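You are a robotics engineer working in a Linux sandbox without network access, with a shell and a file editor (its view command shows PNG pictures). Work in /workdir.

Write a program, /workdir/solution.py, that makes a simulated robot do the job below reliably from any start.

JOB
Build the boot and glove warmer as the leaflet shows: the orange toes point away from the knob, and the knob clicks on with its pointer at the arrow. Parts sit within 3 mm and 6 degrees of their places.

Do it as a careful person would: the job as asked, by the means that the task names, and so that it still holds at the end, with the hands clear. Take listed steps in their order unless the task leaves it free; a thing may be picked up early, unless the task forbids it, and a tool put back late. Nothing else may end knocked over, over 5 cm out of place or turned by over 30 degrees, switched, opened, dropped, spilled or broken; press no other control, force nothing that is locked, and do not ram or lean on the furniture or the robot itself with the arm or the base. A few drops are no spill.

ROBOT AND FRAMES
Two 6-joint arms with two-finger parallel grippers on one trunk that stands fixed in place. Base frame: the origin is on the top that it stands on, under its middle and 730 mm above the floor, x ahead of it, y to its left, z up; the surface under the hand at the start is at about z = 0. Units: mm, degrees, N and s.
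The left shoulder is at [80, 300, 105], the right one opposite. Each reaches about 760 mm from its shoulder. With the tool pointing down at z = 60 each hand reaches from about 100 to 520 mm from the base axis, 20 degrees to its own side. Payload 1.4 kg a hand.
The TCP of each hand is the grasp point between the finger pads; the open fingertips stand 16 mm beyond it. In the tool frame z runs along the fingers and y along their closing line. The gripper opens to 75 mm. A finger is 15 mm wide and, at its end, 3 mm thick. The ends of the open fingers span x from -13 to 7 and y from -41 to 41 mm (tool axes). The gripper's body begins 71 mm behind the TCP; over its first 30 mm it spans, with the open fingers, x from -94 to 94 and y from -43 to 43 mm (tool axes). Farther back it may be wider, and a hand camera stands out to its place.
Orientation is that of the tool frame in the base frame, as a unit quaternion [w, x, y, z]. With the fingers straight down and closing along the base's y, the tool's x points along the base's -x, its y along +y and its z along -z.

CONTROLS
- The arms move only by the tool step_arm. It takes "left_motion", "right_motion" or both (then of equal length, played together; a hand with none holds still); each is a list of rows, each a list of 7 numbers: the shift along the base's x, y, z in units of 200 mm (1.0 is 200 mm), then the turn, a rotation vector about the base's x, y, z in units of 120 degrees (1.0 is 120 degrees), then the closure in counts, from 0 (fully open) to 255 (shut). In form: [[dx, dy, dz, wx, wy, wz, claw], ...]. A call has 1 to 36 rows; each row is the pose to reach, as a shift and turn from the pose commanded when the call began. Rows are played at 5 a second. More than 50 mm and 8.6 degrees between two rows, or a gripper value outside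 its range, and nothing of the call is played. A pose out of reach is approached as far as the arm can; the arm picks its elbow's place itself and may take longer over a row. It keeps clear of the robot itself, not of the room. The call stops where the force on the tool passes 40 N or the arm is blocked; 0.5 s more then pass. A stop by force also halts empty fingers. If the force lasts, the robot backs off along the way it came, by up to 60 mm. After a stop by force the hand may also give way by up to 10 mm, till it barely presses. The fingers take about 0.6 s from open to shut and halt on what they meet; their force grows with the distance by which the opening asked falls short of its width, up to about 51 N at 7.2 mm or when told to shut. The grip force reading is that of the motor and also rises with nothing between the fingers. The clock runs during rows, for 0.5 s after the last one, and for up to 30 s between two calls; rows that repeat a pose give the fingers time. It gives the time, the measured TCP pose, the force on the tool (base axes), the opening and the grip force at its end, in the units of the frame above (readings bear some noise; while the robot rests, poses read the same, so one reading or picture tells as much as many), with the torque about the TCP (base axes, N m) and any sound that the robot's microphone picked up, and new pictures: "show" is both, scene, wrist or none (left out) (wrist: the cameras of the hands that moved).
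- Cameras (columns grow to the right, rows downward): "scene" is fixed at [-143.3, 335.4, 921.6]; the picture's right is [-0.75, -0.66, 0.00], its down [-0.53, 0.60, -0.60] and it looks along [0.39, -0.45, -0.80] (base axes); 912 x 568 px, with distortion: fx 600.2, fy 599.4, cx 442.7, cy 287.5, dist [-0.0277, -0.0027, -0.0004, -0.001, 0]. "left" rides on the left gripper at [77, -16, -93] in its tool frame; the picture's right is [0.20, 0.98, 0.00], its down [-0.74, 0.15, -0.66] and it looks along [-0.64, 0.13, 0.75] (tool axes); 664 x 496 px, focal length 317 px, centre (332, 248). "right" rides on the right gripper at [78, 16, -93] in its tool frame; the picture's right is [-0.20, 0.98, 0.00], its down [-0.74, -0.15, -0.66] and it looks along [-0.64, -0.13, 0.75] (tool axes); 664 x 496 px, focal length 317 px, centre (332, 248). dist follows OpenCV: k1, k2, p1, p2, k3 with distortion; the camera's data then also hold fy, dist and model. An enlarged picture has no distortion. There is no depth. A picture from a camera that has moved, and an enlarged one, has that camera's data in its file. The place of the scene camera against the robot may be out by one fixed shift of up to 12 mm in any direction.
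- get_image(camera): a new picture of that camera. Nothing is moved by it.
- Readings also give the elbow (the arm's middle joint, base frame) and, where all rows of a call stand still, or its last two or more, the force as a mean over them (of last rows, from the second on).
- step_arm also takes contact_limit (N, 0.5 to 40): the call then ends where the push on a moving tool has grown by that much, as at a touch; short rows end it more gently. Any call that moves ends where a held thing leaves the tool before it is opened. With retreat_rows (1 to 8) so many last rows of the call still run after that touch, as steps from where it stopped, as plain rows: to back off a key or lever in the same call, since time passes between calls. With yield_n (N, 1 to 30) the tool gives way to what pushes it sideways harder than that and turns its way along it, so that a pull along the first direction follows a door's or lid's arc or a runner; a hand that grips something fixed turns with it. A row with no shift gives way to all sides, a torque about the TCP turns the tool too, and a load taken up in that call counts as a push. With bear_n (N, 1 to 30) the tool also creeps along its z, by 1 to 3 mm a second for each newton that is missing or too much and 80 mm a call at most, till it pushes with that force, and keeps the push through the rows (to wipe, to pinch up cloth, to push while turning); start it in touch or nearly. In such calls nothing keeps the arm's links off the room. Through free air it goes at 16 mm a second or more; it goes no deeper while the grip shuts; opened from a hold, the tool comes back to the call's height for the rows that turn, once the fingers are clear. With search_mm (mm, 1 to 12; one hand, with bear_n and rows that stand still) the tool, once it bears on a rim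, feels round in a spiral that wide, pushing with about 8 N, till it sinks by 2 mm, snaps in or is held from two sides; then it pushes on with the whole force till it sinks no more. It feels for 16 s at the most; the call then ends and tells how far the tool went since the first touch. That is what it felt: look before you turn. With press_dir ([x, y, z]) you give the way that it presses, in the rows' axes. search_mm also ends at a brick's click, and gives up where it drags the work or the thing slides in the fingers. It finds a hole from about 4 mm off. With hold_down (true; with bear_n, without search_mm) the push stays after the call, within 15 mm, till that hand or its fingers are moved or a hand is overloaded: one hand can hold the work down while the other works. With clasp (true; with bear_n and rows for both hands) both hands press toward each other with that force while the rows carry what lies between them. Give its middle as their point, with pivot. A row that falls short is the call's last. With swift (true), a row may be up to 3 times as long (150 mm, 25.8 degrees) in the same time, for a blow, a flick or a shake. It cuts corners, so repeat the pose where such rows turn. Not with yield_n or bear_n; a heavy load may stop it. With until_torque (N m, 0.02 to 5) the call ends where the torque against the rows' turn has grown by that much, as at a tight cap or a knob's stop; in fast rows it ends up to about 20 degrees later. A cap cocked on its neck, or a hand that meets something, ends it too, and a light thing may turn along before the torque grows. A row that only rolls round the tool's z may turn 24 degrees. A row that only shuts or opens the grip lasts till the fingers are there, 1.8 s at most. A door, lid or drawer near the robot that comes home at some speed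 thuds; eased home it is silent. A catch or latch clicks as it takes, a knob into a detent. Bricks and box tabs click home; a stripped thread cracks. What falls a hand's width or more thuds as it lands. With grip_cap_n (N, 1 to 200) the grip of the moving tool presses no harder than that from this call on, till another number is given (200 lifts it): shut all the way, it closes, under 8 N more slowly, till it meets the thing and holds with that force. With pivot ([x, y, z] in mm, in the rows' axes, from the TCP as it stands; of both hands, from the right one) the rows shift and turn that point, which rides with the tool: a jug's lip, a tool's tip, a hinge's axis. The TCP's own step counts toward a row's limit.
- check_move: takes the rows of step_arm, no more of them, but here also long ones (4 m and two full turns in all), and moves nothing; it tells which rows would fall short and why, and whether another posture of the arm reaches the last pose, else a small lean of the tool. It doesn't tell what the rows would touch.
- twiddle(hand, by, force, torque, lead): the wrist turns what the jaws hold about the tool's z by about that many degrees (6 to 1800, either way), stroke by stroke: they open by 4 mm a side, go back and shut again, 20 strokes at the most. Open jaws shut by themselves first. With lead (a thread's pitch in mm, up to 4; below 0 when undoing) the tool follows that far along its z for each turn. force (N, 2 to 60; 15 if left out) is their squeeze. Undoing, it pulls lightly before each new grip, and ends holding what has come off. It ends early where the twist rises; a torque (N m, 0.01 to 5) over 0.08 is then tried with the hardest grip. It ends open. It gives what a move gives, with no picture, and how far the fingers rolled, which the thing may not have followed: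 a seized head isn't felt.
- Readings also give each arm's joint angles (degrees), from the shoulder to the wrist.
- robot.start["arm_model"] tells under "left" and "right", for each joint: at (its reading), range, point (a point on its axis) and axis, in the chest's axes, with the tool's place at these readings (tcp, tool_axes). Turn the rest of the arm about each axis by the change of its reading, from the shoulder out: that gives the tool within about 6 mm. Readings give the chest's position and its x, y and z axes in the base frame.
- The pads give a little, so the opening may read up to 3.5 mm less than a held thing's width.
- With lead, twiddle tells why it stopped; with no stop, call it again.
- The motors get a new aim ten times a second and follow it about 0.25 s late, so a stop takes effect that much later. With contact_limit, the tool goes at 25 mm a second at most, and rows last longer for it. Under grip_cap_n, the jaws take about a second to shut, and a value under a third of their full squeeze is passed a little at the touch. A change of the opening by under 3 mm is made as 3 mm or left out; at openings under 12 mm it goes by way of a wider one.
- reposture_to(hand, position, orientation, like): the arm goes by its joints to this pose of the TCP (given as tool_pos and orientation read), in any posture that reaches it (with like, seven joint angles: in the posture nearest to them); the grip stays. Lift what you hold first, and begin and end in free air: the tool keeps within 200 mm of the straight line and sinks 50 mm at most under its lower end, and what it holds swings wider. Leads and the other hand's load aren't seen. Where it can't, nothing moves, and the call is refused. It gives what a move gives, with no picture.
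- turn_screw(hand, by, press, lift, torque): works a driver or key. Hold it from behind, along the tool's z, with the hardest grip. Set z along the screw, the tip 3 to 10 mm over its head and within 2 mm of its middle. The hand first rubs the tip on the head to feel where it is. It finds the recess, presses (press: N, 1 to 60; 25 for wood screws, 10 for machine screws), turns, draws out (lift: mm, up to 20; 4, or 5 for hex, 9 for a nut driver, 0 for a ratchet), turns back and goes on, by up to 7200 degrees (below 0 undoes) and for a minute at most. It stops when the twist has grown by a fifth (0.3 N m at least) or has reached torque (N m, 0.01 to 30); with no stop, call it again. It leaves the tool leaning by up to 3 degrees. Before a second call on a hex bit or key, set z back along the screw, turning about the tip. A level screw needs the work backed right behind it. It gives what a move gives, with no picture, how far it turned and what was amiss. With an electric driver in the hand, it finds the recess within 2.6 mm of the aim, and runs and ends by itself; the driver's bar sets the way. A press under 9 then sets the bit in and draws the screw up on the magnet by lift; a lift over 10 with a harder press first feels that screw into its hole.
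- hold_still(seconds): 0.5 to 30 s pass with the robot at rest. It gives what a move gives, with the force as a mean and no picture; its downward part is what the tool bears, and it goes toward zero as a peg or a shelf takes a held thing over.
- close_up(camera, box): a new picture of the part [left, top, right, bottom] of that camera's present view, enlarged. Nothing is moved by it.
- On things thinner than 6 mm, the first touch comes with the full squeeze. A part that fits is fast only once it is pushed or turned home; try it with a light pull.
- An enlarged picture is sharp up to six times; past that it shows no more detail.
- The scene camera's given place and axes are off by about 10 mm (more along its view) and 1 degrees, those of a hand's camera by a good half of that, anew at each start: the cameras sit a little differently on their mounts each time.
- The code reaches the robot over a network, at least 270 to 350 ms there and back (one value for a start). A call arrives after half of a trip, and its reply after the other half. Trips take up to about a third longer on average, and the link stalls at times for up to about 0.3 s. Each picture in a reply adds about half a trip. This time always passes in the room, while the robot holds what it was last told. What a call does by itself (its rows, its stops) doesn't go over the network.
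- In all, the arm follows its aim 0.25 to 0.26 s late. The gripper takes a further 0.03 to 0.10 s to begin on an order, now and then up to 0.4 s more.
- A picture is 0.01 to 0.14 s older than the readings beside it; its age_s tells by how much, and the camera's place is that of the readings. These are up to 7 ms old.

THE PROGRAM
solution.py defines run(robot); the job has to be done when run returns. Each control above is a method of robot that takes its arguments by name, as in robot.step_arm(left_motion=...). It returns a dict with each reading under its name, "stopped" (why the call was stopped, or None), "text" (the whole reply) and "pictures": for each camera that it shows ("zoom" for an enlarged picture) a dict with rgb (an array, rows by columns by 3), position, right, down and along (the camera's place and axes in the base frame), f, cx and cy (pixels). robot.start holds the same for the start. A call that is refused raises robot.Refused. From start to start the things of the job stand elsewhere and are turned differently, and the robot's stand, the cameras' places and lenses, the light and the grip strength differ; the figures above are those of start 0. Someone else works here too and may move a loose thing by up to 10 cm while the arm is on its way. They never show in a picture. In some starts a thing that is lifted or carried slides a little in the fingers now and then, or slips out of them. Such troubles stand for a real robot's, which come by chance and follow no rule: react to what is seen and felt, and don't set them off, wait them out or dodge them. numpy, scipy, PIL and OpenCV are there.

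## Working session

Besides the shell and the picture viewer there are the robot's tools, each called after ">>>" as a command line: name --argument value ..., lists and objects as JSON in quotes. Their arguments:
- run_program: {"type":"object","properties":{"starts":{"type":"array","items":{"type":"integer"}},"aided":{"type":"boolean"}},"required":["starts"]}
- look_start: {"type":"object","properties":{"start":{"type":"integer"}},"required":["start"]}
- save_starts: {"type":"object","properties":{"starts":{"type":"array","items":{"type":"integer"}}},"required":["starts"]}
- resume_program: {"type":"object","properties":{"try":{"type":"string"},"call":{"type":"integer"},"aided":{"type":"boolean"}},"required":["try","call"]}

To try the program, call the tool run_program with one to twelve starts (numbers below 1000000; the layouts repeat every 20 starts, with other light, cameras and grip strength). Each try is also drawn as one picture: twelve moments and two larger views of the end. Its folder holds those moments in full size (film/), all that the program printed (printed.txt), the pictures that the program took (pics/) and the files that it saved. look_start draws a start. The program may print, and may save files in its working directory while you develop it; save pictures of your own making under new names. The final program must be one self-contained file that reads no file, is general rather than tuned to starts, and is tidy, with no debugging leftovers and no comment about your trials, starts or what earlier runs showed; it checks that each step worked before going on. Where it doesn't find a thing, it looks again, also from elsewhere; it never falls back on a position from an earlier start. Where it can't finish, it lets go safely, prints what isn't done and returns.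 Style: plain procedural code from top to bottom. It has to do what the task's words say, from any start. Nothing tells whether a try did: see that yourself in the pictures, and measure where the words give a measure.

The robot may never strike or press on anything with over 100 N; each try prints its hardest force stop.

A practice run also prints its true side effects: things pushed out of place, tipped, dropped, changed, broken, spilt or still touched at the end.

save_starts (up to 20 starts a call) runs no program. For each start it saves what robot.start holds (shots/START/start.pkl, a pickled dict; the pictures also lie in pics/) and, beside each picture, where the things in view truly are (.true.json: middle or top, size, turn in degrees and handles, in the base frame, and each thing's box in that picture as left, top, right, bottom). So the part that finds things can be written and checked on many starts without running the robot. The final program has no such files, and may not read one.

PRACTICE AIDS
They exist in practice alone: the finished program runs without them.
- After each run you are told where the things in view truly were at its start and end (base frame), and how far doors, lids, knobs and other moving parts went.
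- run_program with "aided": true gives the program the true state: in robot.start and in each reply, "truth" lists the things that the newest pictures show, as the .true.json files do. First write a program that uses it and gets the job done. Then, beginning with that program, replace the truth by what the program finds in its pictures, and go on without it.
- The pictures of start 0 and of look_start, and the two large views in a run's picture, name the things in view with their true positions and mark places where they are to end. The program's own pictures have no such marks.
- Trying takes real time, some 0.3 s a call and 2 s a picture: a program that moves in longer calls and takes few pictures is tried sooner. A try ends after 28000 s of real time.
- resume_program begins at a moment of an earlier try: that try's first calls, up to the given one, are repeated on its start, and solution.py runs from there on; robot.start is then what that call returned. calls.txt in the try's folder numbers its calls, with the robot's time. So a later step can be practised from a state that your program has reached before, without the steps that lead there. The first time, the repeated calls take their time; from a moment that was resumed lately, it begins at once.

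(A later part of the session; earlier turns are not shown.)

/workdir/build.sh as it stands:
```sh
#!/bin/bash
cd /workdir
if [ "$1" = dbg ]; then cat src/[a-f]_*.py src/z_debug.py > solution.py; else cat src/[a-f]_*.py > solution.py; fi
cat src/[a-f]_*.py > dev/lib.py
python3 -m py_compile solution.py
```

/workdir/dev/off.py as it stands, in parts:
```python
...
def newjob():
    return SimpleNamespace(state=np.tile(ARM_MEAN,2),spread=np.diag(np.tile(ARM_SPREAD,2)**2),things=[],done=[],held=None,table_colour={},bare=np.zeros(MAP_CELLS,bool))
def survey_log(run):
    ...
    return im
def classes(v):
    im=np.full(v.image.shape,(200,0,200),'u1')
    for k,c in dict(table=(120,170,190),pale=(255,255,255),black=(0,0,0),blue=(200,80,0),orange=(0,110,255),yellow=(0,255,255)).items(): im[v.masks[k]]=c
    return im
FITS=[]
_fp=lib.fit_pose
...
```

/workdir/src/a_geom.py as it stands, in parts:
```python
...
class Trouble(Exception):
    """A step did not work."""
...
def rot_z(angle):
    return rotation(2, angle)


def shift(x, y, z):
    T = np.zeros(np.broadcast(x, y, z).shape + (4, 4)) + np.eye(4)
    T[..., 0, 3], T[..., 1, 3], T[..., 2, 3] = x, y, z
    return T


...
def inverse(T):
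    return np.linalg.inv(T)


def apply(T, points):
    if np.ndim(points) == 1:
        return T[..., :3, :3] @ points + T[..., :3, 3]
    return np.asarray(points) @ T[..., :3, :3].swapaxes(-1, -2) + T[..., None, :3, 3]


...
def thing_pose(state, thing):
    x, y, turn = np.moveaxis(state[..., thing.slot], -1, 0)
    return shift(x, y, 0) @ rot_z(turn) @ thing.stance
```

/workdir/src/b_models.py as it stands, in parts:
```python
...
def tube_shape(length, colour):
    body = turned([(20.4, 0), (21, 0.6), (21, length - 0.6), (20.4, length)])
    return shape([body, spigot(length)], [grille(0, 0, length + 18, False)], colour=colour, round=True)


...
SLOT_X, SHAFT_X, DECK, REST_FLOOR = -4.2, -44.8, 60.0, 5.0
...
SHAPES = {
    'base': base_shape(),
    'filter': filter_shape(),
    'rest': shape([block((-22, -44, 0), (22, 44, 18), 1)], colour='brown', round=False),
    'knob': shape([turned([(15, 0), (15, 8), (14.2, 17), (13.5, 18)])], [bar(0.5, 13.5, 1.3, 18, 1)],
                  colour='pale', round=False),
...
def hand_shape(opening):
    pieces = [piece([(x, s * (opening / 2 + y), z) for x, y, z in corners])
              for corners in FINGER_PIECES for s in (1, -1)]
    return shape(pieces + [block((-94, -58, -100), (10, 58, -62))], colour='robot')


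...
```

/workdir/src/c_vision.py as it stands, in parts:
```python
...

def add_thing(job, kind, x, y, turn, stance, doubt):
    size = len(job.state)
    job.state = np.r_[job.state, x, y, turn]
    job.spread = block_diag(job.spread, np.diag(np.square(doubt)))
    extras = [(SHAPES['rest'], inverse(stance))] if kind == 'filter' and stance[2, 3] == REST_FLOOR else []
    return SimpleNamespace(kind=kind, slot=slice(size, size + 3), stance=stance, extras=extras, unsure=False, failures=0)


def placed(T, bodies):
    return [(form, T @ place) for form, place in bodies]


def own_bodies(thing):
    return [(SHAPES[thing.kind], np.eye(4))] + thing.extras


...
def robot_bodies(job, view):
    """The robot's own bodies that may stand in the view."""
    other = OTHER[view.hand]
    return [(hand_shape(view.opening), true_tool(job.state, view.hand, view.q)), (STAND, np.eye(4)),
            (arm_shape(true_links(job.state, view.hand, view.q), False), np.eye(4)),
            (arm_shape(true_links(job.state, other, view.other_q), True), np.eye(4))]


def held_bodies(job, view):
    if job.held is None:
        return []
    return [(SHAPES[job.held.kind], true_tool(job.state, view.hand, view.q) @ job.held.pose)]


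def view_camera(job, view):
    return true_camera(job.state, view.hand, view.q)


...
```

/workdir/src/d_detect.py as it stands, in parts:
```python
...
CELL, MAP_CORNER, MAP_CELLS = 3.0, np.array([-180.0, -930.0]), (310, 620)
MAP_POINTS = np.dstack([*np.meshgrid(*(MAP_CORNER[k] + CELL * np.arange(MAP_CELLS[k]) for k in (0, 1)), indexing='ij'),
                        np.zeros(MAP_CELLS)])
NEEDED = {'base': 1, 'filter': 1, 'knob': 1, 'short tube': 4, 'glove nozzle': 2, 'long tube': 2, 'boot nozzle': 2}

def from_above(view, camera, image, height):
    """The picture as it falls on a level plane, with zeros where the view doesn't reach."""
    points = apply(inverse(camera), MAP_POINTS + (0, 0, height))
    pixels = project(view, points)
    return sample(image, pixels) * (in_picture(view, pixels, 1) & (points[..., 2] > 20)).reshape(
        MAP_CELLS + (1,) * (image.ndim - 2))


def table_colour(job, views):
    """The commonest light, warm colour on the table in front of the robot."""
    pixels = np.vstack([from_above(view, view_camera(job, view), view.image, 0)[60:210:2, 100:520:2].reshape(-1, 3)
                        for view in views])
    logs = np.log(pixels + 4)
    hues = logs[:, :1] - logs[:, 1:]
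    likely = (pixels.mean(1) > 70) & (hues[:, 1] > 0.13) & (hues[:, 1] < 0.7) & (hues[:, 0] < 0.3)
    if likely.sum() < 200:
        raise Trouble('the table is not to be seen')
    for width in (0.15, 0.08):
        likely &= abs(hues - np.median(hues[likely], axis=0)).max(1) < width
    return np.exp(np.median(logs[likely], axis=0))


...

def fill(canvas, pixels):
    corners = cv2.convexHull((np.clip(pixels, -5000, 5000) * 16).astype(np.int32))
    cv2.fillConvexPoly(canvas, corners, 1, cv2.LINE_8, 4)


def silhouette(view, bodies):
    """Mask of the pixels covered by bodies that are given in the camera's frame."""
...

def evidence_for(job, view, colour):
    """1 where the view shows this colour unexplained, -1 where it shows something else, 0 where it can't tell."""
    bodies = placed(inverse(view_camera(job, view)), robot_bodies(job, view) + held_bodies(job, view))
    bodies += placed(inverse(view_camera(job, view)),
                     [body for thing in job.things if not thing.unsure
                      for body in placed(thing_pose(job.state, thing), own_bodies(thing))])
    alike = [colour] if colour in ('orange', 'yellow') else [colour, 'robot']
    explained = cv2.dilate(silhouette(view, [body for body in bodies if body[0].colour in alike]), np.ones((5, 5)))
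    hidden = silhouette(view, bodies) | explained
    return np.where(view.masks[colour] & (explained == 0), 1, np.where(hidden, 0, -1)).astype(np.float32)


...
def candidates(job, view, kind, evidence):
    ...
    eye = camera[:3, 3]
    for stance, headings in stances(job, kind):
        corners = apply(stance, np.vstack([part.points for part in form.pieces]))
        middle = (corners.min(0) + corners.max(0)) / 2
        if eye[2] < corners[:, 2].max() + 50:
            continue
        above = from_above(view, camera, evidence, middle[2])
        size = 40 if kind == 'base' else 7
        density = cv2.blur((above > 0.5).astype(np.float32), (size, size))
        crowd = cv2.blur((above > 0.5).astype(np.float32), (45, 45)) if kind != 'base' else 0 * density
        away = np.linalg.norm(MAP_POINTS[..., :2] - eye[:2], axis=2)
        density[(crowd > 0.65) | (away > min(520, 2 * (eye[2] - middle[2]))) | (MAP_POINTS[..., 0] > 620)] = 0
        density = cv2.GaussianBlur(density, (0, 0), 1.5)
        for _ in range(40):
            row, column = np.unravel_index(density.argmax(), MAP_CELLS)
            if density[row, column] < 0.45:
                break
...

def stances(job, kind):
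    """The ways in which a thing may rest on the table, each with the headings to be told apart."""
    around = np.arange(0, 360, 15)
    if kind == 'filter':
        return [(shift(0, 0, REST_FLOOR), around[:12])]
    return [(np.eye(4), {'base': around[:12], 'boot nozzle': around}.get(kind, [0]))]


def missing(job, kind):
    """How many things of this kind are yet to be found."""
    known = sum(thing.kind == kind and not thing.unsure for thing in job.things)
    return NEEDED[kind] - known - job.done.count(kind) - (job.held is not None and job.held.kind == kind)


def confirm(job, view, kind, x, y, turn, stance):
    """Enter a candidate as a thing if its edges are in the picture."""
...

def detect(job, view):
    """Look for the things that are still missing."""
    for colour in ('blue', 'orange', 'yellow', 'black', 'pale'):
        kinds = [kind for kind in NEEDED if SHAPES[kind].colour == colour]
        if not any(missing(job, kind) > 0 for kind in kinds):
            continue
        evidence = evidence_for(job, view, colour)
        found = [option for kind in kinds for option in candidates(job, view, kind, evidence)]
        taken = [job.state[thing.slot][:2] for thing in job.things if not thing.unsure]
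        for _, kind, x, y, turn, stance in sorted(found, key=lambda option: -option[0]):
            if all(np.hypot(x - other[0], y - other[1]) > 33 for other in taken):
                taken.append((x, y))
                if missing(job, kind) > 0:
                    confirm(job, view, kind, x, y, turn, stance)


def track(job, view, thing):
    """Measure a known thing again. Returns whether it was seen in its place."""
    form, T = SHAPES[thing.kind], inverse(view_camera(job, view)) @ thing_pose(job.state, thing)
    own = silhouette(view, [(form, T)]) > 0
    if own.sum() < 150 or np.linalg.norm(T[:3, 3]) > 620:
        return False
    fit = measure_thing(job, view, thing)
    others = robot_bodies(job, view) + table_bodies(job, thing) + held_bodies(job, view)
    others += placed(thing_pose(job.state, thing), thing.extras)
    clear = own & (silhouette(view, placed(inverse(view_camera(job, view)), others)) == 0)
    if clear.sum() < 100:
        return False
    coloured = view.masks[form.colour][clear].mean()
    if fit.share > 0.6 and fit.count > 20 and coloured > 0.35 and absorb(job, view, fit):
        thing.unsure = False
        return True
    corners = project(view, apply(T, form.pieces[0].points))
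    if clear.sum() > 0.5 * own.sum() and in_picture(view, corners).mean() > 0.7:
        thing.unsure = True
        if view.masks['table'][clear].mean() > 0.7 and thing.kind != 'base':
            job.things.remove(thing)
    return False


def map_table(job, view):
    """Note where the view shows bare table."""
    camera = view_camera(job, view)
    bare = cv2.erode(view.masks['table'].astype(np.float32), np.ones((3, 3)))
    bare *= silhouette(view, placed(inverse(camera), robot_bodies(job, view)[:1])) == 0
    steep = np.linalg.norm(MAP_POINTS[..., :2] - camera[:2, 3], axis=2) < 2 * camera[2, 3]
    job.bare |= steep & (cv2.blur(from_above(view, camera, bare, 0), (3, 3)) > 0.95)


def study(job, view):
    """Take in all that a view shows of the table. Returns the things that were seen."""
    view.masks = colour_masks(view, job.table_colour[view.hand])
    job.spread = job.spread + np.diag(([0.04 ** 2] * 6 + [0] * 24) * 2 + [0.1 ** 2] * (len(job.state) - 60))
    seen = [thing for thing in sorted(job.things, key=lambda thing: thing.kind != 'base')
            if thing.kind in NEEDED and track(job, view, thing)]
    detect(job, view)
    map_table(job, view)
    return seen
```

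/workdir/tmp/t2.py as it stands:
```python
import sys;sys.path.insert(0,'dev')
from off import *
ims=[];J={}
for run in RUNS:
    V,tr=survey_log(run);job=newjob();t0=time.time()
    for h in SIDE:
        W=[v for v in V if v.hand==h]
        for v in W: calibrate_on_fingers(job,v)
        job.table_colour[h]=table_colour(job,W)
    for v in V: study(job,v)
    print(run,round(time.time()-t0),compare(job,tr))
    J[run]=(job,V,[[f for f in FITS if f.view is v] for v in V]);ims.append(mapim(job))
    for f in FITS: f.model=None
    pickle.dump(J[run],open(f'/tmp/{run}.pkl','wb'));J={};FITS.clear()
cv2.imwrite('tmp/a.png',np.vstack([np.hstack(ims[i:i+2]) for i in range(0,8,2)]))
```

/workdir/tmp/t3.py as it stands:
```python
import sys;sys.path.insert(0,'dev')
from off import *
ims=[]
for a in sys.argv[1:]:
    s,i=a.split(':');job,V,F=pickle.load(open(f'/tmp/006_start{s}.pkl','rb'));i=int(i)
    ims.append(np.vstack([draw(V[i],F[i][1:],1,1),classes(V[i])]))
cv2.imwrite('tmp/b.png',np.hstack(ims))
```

```bash
cd /workdir && python3 - <<'E'
s=open('src/d_detect.py').read()
a=s.index("def table_colour");b=s.index("def fill(")
s=s[:a]+'''def shades(rgb):
    """Brightness and two hues, all as logarithms."""
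    logs = np.log(rgb + 4)
    return np.stack([logs.mean(-1) / 2, logs[..., 0] - logs[..., 1], logs[..., 1] - logs[..., 2]], axis=-1)


def table_colour(job, views):
    """The commonest light, warm colour in front of the robot, as it would be without overexposure."""
    pixels = []
    for view in views:
        camera = view_camera(job, view)
        image = view.image * (silhouette(view, placed(inverse(camera), robot_bodies(job, view))) == 0)[..., None]
        pixels.append(from_above(view, camera, image, 0)[60:190:2, 110:510:2].reshape(-1, 3))
    pixels = np.vstack(pixels)
    hues = shades(pixels)[:, 1:]
    pixels = pixels[(pixels.mean(1) > 60) & (abs(hues[:, 0] - 0.1) < 0.2) & (abs(hues[:, 1] - 0.25) < 0.2)]
    unclipped = pixels[pixels.max(1) < 250]
    if len(unclipped) < 100:
        raise Trouble('the table is not to be seen')
    blue = np.median(pixels[:, 2])
    typical = unclipped[np.argsort(abs(unclipped[:, 2] - blue))[:len(unclipped) // 2]]
    return blue * np.median(typical / typical[:, 2:], axis=0)


def colour_chart(table):
    """For a grid of 64 x 64 x 64 colours, how well each one suits each line of the palette."""
    grid = shades(np.stack(np.meshgrid(*[np.arange(2, 256, 4, dtype=np.float32)] * 3, indexing='ij'), axis=-1))
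    distances = []
    for line in map(np.array, PALETTE.values()):
        light = np.arange(line[0, 0], line[-1, 0] + 0.01, 0.08)
        red, green = np.interp(light, line[:, 0], line[:, 1]), np.interp(light, line[:, 0], line[:, 2])
        logs = light[:, None] + np.c_[2 * red + green, green - red, -red - 2 * green] / 3
        samples = shades(np.clip((table + 4) * np.exp(logs) - 4, 0, 255)).astype(np.float32)
        distances.append(np.min([np.linalg.norm(grid - colour, axis=-1) for colour in samples], axis=0))
    weights = np.exp(-np.array(distances) / 0.035)
    return dict(zip(PALETTE, weights / (weights.sum(0) + np.exp(-0.28 / 0.035))))


def colour_masks(view, chart):
    red, green, blue = np.moveaxis(np.clip(view.image / 4, 0, 63).astype(int), -1, 0)
    return {colour: suits[red, green, blue].astype(np.float32) for colour, suits in chart.items()}


'''+s[b:]
s=s.replace("NEEDED = {","""# Colours relative to the table's, from shade to highlight, as logarithms: brightness, red / green, green / blue.
PALETTE = {'table': [(-0.9, 0.08, 0.09), (-0.45, 0.05, 0.06), (-0.1, 0.01, 0.02), (0.15, -0.01, -0.03), (0.3, -0.03, -0.06)],
           'pale': [(-0.75, -0.05, -0.13), (-0.15, -0.05, -0.15), (0.45, -0.07, -0.2)],
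           'black': [(-2.9, -0.04, -0.12), (-1.6, -0.03, -0.13), (-0.95, -0.06, -0.18)],
           'blue': [(-1.6, -0.2, -0.31), (-0.9, -0.24, -0.38), (-0.4, -0.23, -0.37), (-0.15, -0.2, -0.3)],
           'orange': [(-1.6, 0.74, 0.4), (-0.75, 0.72, 0.46), (-0.45, 0.57, 0.39), (-0.15, 0.42, 0.31), (0.1, 0.3, 0.18)],
           'yellow': [(-1.2, 0.24, 0.75), (-0.45, 0.15, 0.82), (-0.15, 0.06, 0.76), (0.2, 0.01, 0.5)],
           'brown': [(-1.8, 0.28, 0.25), (-0.45, 0.26, 0.19)],
           'red': [(-1.6, 1.1, -0.25), (-0.4, 0.8, -0.2), (0, 0.45, -0.17)],
           'navy': [(-2.2, -0.4, -0.6), (-0.7, -0.5, -0.7)]}
NEEDED = {""")
s=s.replace("return np.where(view.masks[colour] & (explained == 0), 1, np.where(hidden, 0, -1)).astype(np.float32)",
 "evidence = 2 * view.masks[colour] - 1\n    return np.where(explained | hidden & (evidence < 0), 0, evidence).astype(np.float32)")
s=s.replace("hidden = silhouette(view, bodies) | explained","hidden = silhouette(view, bodies)")
s=s.replace("cv2.blur((above > 0.5).astype(np.float32)","cv2.blur((above > 0.1).astype(np.float32)")
s=s.replace("bare = cv2.erode(view.masks['table'].astype(np.float32), np.ones((3, 3)))","bare = cv2.erode((view.masks['table'] > 0.25).astype(np.float32), np.ones((3, 3)))")
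s=s.replace("job.table_colour[view.hand]","job.charts[view.hand]")
open('src/d_detect.py','w').write(s)
s=open('dev/off.py').read()
s=s.replace("table_colour={}","charts={}")
a=s.index("def classes");b=s.index("FITS=[]")
s=s[:a]+'''def classes(v):
    C=dict(table=(120,170,190),pale=(255,255,255),black=(0,0,0),blue=(200,80,0),orange=(0,110,255),yellow=(0,255,255),brown=(20,60,110),red=(0,0,200),navy=(100,0,0))
    im=sum(v.masks[k][...,None]*np.array(c) for k,c in C.items())+(1-sum(v.masks.values()))[...,None]*np.array((200,0,200))
    return im.clip(0,255).astype('u1')
'''+s[b:]
open('dev/off.py','w').write(s)
s=open('tmp/t2.py').read()
s=s.replace("job.table_colour[h]=table_colour(job,W)","t=table_colour(job,W);job.charts[h]=colour_chart(t)")
s=s.replace("    for v in V: study(job,v)\n","    for v in V: study(job,v)\n    FITS.clear();job.bare[:]=0\n    for v in V: study(job,v)\n")
s=s.replace("    for f in FITS: f.model=None\n","    for f in FITS: f.model=None\n    for v in V: v.slopes={};v.masks=None\n")
open('tmp/t2.py','w').write(s)
s=open('tmp/t3.py').read()
s=s.replace("i=int(i)\n","i=int(i);V[i].masks=colour_masks(V[i],job.charts[V[i].hand])\n").replace("F[i][1:]","F[i]")
open('tmp/t3.py','w').write(s)
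E
./build.sh && python3 tmp/t2.py && python3 tmp/t3.py 23:2 31:2 27:2
```

```text
006_start23 11  sh:9 sh:10 sh:9 sh:7 lo?:9 bo:5/1 gl:4 lo:7 bo:7/-1 gl:8 fi:7/1 kn:10 ba:7/-1
006_start24 11  sh:10 sh:10 sh:10 MISS[short tube [  80. -147.]] lo:10 gl:9 lo:9 bo:10/-1 gl:10 MISS[filter [205. 241.]] kn:11 ba:10/0 bo:7/1
006_start27 12  sh:5 sh:4 sh?:1 sh:0 lo:7 bo:6/0 gl:6 lo:2 bo:1/-0 gl:1 fi:5/1 MISS[knob [368.  25.]] ba:3/0
006_start31 11  sh:4 MISS[short tube [ -22. -195.]] sh:7 sh:8 lo:5 bo:1/2 gl:3 lo:4 bo:3/-1 gl:3 MISS[filter [ 211. -152.]] kn:5 ba:4/0 FALSE[filter [ 510.7 -560.    87.5]]
006_start35 9  sh:2 sh:0 sh:10 sh:3 lo:3 bo:1/0 gl:2 lo:2 bo:10/1 gl:3 fi:2/1 kn:2 ba:2/-0
006_start38 9  sh:5 sh:3 sh:4 sh:7 lo:3 bo:6/-1 gl:2 lo:4 bo:2/-0 gl:3 fi:5/0 kn:3 ba:3/0
006_start19 10  sh:2 sh:7 sh:15 sh:13 lo:6 MISS[boot nozzle [-12.4 161.3]] gl:1 lo:9 bo:12/2 gl:8 MISS[filter [226. 212.]] kn:13 ba:9/-1 FALSE[boot nozzle [ 13.9 135.5 501.6]]
006_start0 11  sh:2 sh:4 sh:11 sh:9 lo:2 bo:3/0 gl:0 lo:10 bo:10/1 gl:9 fi:2/1 MISS[knob [ 385. -527.]] ba:5/1
```

View /workdir/tmp/b.png

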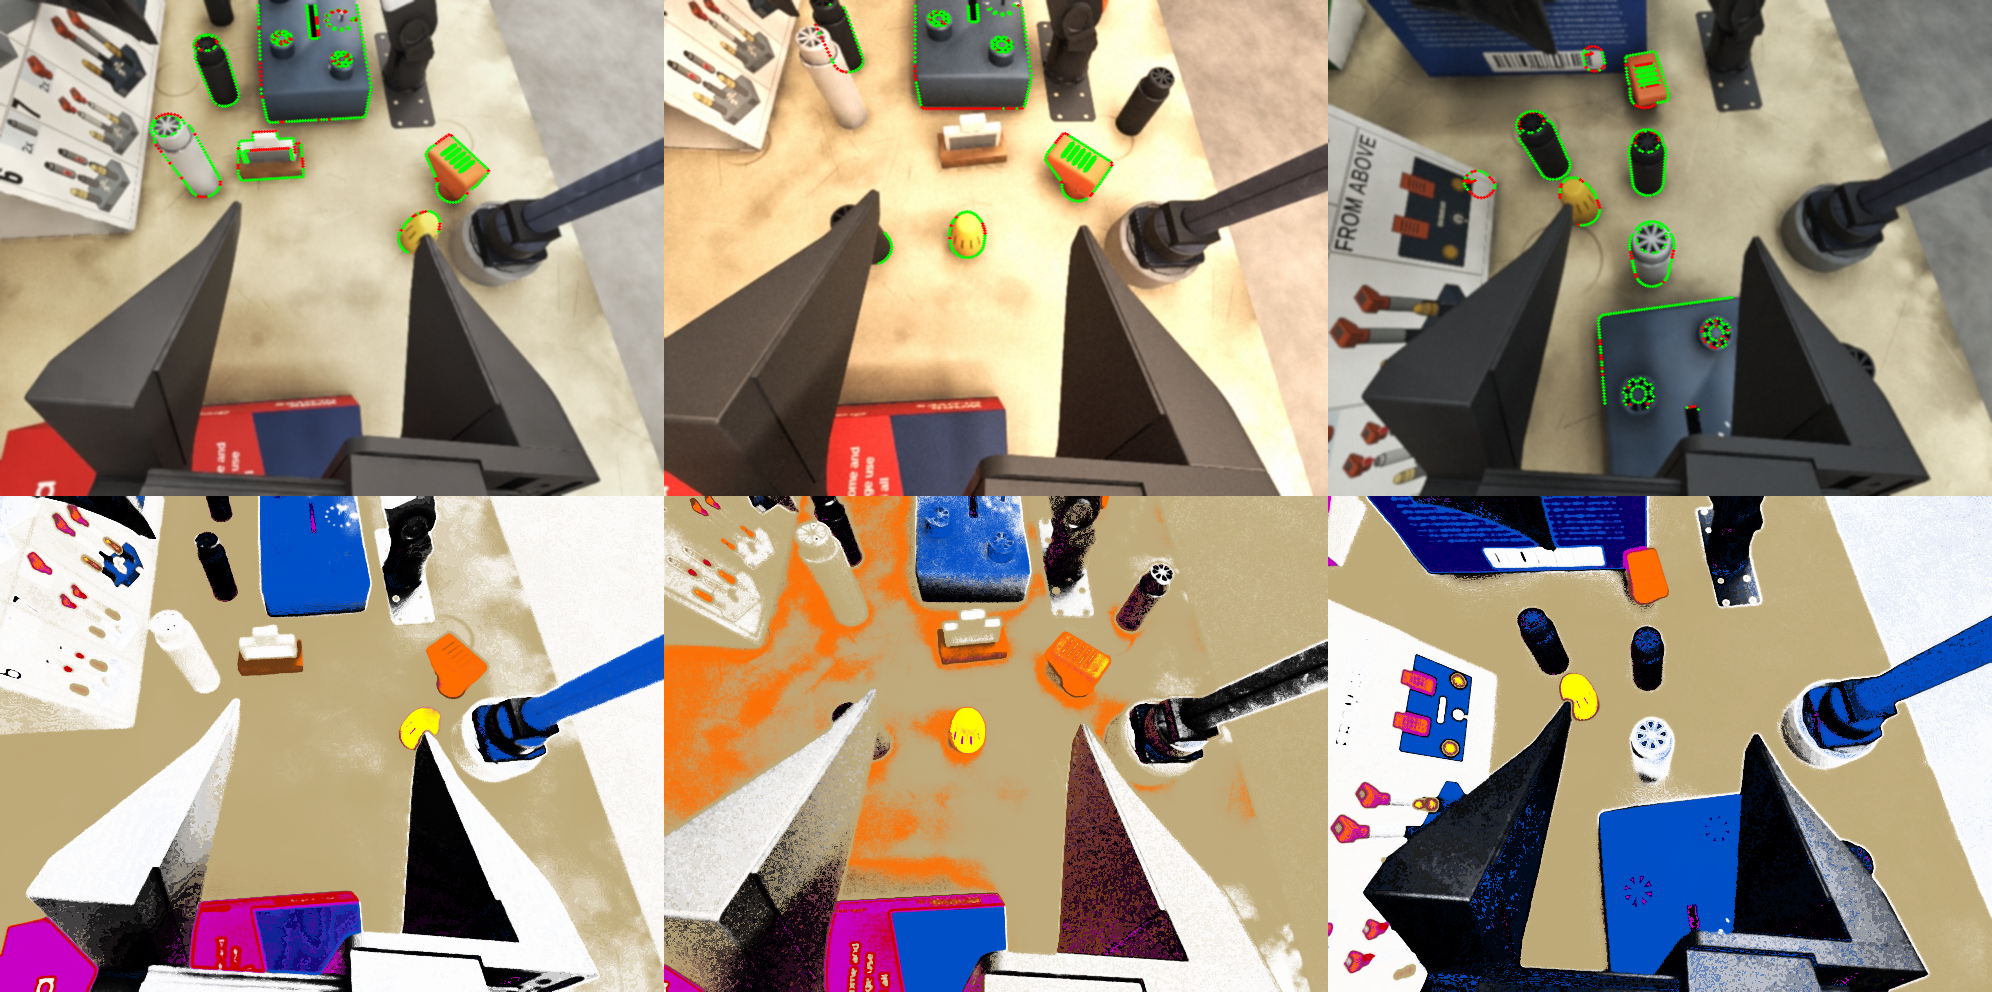

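```bash
cd /workdir && python3 - <<'E'
s=open('src/d_detect.py').read()
a=s.index("    unclipped = pixels");b=s.index("def colour_chart")
s=s[:a]+'''    if len(pixels) < 500:
        raise Trouble('the table is not to be seen')
    red, green, blue = np.log(pixels + 4).T
    yellowness = np.median((green - blue)[green <= max(np.log(254), np.percentile(green, 30))])
    alike = abs(green - blue - yellowness - 0.02) < 0.06
    redness = np.median((red - green)[alike & (red <= max(np.log(254), np.percentile(red[alike], 3)))])
    return np.exp(np.median(blue[alike]) + np.array([yellowness + redness, yellowness, 0])) - 4


'''+s[b:]
s=s.replace("logs = np.log(rgb + 4)\n    return np.stack","logs = np.log(rgb + 14)\n    return np.stack")
s=s.replace("'blue': [(-1.6, -0.2, -0.31)","'blue': [(-1.4, -0.22, -0.34)")
s=s.replace("'red': [(-1.6, 1.1, -0.25), (-0.4, 0.8, -0.2), (0, 0.45, -0.17)]","'red': [(-1.6, 1.2, -0.25), (-0.7, 1.1, -0.25), (-0.3, 0.8, -0.2), (0, 0.45, -0.17)]")
open('src/d_detect.py','w').write(s)
s=open('tmp/t2.py').read()
s=s.replace("job.charts[h]=colour_chart(t)","job.charts[h]=colour_chart(t);print(t,end='')")
open('tmp/t2.py','w').write(s)
E
./build.sh && python3 tmp/t2.py && python3 tmp/t3.py 24:2 31:2 19:8
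```

```text
[202.  188.9 159.1][191.3 176.7 144.3]006_start23 11  sh:9 sh:10 sh:9 sh:7 lo?:8 bo:5/1 gl:5 lo:7 bo:7/-1 gl:8 fi:7/1 kn:10 ba:7/-1
[193.7 175.6 137.7][186.8 179.8 148.8]006_start24 12  sh:10 sh:9 sh:11 MISS[short tube [  80. -147.]] lo:10 gl:9 lo:9 bo:10/-1 gl:10 MISS[filter [205. 241.]] kn?:11 ba:10/0 bo:7/1
[167.8 156.  125.1][181.7 172.1 142.5]006_start27 12  sh:5 sh:4 sh?:1 sh:0 lo:7 bo:6/0 gl:6 lo:2 bo:1/-0 gl:1 fi:5/1 MISS[knob [368.  25.]] ba:3/0
[272.4 218.5 166.3][208.  186.8 146.8]006_start31 9  sh:6 sh:6 sh:8 sh:9 lo:6 bo:2/2 gl:5 lo:6 bo:5/-1 gl:5 fi:4/-0 kn:7 ba:6/0
[168.8 150.9 116.9][207.7 188.2 150. ]006_start35 9  sh:2 sh:0 sh:10 sh:3 lo:3 bo:1/0 gl:2 lo:2 bo:10/1 gl:3 fi:2/1 kn:2 ba:2/-0
[169.7 156.2 123. ][178.  165.5 129.3]006_start38 9  sh:6 sh:3 sh:4 sh:6 lo:3 bo:6/-1 gl:2 lo:4 bo:2/-0 gl:3 fi:5/0 kn:3 ba:3/0
[174.4 169.9 144.7][170.4 159.5 130.3]006_start19 10  sh:2 sh:7 sh:15 sh:13 lo:6 MISS[boot nozzle [-12.4 161.3]] gl:1 lo:9 bo:13/2 gl:8 MISS[filter [226. 212.]] kn:13 ba:9/-1 FALSE[boot nozzle [ 14.1 135.4 501.5]]
[177.4 149.  110.8][174.4 150.5 111.5]006_start0 11  sh:2 sh:4 sh:11 sh:9 lo:2 bo:3/0 gl:0 lo:10 bo:10/1 gl:9 fi:2/1 MISS[knob [ 385. -527.]] ba:5/1
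```

View /workdir/tmp/b.png

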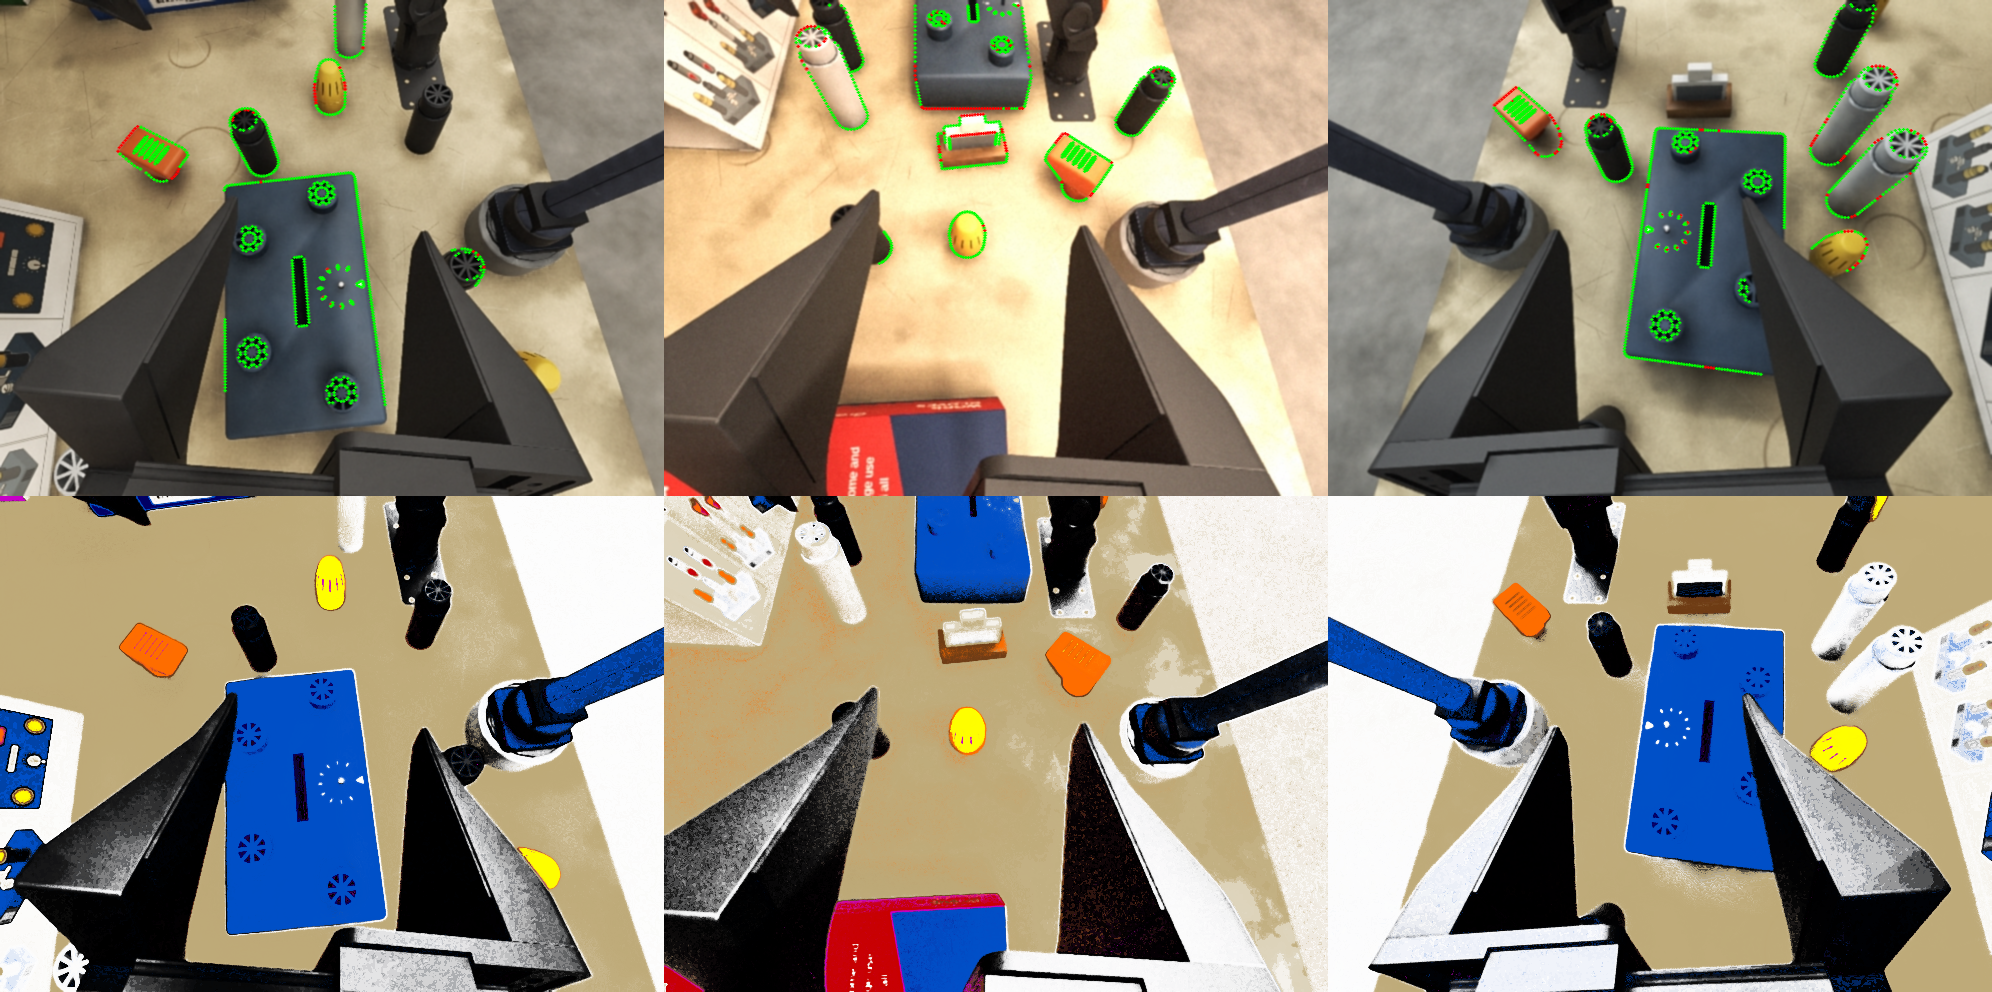

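```bash
cd /workdir && python3 - <<'E'
import re
s=open('src/b_models.py').read()
s=s.replace("colour=colour,","colours=[colour],")
s=s.replace("colour='robot'","colours=['black', 'pale', 'blue']")
s=re.sub(r"colour='(\w+)'",r"colours=['\1']",s)
s=s.replace("mesh,\n                 colours=['pale']","mesh,\n                 colours=['pale', 'black', 'brown']")
open('src/b_models.py','w').write(s)
s=open('src/c_vision.py').read()
s=s.replace('''def add_thing(job, kind, x, y, turn, stance, doubt):
''','''def extras_of(kind, stance):
    return [(SHAPES['rest'], inverse(stance))] if kind == 'filter' and stance[2, 3] == REST_FLOOR else []


def add_thing(job, kind, x, y, turn, stance, doubt):
''')
s=s.replace("    extras = [(SHAPES['rest'], inverse(stance))] if kind == 'filter' and stance[2, 3] == REST_FLOOR else []\n","")
s=s.replace("extras=extras, unsure=False, failures=0)","extras=extras_of(kind, stance),\n                           unsure=False, failures=0)")
open('src/c_vision.py','w').write(s)
s=open('src/d_detect.py').read()
a=s.index("def evidence_for");b=s.index("def stances")
s=s[:a]+'''def evidence_for(job, view, colours):
    """1 where the view shows these colours unexplained, -1 where it shows table, 0 where it can't tell."""
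    bodies = robot_bodies(job, view) + held_bodies(job, view)
    bodies += [body for thing in job.things if not thing.unsure
               for body in placed(thing_pose(job.state, thing), own_bodies(thing))]
    alike = [body for body in bodies if set(body[0].colours) & set(colours)]
    explained = cv2.dilate(silhouette(view, placed(inverse(view_camera(job, view)), alike)), np.ones((5, 5)))
    return sum(view.masks[colour] for colour in colours) * (explained == 0) - view.masks['table']


def match_shadow(evidence, height, eye, points, play):
    """Slide the outline of some clouds of points over a map of evidence. Returns the best score and the shift to it."""
    cells = [((eye + (cloud - eye) * ((eye[2] - height) / (eye[2] - cloud[:, 2:])))[:, :2] - MAP_CORNER) / CELL
             for cloud in points]
    low, high = np.vstack(cells).min(0).astype(int) - 5, np.vstack(cells).max(0).astype(int) + 6
    if np.any(low < play) or np.any(high + play > MAP_CELLS):
        return 0, np.zeros(2)
    inside = np.zeros(high - low, np.float32)
    for cloud in cells:
        fill(inside, (cloud - low)[:, ::-1])
    ring = cv2.dilate(inside, np.ones((7, 7))) - inside
    window = evidence[low[0] - play:high[0] + play, low[1] - play:high[1] + play]
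    filled, around = (cv2.matchTemplate(window, mask / mask.sum(), cv2.TM_CCORR) for mask in (inside, ring))
    scores = np.maximum(filled, 0) ** 0.7 * np.maximum(-around, 0) ** 0.3
    return scores.max(), (np.array(np.unravel_index(scores.argmax(), scores.shape)) - play) * CELL


def candidates(job, view, kind):
    """Places where the colours suggest a thing of this kind, as (score, kind, x, y, heading, stance)."""
    evidence = evidence_for(job, view, SHAPES[kind].colours)
    camera, found = view_camera(job, view), []
    eye = camera[:3, 3]
    size, play, least = (40, 20, 0.35) if kind == 'base' else (7, 8, 0.5)
    for stance, headings in stances(job, kind):
        clouds = [apply(stance @ T, part.points[::1 + len(part.points) // 200])
                  for form, T in [(SHAPES[kind], np.eye(4))] + extras_of(kind, stance) for part in form.pieces]
        middle = (np.vstack(clouds).min(0) + np.vstack(clouds).max(0)) / 2
        if eye[2] < 2 * middle[2] + 50:
            continue
        above = from_above(view, camera, evidence, middle[2])
        density = cv2.GaussianBlur(cv2.blur(np.maximum(above, 0), (size, size)), (0, 0), 1.5)
        density *= cv2.blur(np.minimum(above, 0), (size + 30, size + 30)) < -0.1
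        density *= np.linalg.norm(MAP_POINTS[..., :2] - eye[:2], axis=2) < min(520, 2 * (eye[2] - middle[2]))
        density *= (MAP_POINTS[..., 0] > -90) & (MAP_POINTS[..., 0] < 620)
        for _ in range(60):
            row, column = np.unravel_index(density.argmax(), MAP_CELLS)
            if density[row, column] < 0.4:
                break
            cv2.circle(density, (int(column), int(row)), play + 2, 0, -1)
            trials = []
            for turn in headings:
                T = shift(*MAP_POINTS[row, column]) @ rot_z(turn) @ shift(-middle[0], -middle[1], 0)
                score, move = match_shadow(above, middle[2], eye, [apply(T, cloud) for cloud in clouds], play)
                trials.append((score, turn, *(T[:2, 3] + move)))
                if score < least / 3:
                    break
            _, turn, x, y = max(trials)
            T = shift(x, y, 0) @ rot_z(turn)
            score, move = match_shadow(above, middle[2], eye, [apply(T, cloud) for cloud in clouds], play)
            if score > least:
                found.append((score, kind, x + move[0], y + move[1], turn, stance))
    return found


'''+s[b:]
a=s.index("def detect(");b=s.index("def track")
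s=s[:a]+'''def detect(job, view):
    """Look for the things that are still missing; kinds of like colour compete for each place."""
    wanted = {colour for kind in NEEDED if missing(job, kind) > 0 for colour in SHAPES[kind].colours}
    found = [option for kind in NEEDED if wanted & set(SHAPES[kind].colours) for option in candidates(job, view, kind)]
    for _, kind, x, y, turn, stance in sorted(found, key=lambda option: -option[0]):
        taken = [job.state[thing.slot][:2] for thing in job.things if not thing.unsure]
        if missing(job, kind) > 0 and all(np.hypot(x - other[0], y - other[1]) > 33 for other in taken):
            confirm(job, view, kind, x, y, turn, stance)


'''+s[b:]
s=s.replace("coloured = view.masks[form.colour][clear].mean()","coloured = sum(view.masks[colour][clear].mean() for colour in form.colours)")
open('src/d_detect.py','w').write(s)
E
./build.sh && python3 tmp/t2.py
```

```text
[202.  188.9 159.1][191.3 176.7 144.3]006_start23 11  sh:9 sh:9 sh:8 sh:6 lo?:10 bo:4/1 gl:4 lo:6 bo:5/-1 gl:7 fi:7/1 kn:8 ba:7/-0
[193.7 175.6 137.7][186.8 179.8 148.8]006_start24 10  sh:8 sh:8 sh:9 MISS[short tube [  80. -147.]] lo:8 gl:6 lo:7 bo:9/-1 gl:9 fi:7/-0 kn:9 ba:9/0 bo:5/1
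[167.8 156.  125.1][181.7 172.1 142.5]006_start27 12  sh:5 sh:4 sh?:1 sh:0 lo:8 bo:7/0 gl:6 lo:1 bo:0/-0 gl:1 fi:5/1 MISS[knob [368.  25.]] ba:3/0
[272.4 218.5 166.3][208.  186.8 146.8]006_start31 11  sh:5 sh:5 sh:8 sh:8 lo:5 bo:2/2 gl:4 lo:5 bo:5/-1 gl:4 MISS[filter [ 211. -152.]] kn:7 ba:5/0
[168.8 150.9 116.9][207.7 188.2 150. ]006_start35 10  sh:1 sh:3 sh:9 sh:2 lo:4 bo:2/0 gl:3 lo:3 bo:9/1 gl:3 fi:2/1 MISS[knob [372.  55.]] ba:3/0
[169.7 156.2 123. ][178.  165.5 129.3]006_start38 9  sh:7 sh:3 sh:6 sh:7 lo:5 bo:8/-1 gl:3 lo:6 bo:4/-0 gl:4 fi:7/0 kn:4 ba:5/0
[174.4 169.9 144.7][170.4 159.5 130.3]006_start19 9  sh:4 sh:9 sh:16 sh:14 lo:8 bo:8/-2 gl:4 lo:10 bo:13/2 gl:10 fi:8/-1 kn:13 ba:10/-1
[177.4 149.  110.8][174.4 150.5 111.5]006_start0 12  sh:3 sh:5 sh:12 sh:10 lo:3 bo:3/0 gl:1 lo:10 bo:11/1 gl:9 fi:3/2 MISS[knob [ 385. -527.]] ba:6/1
```

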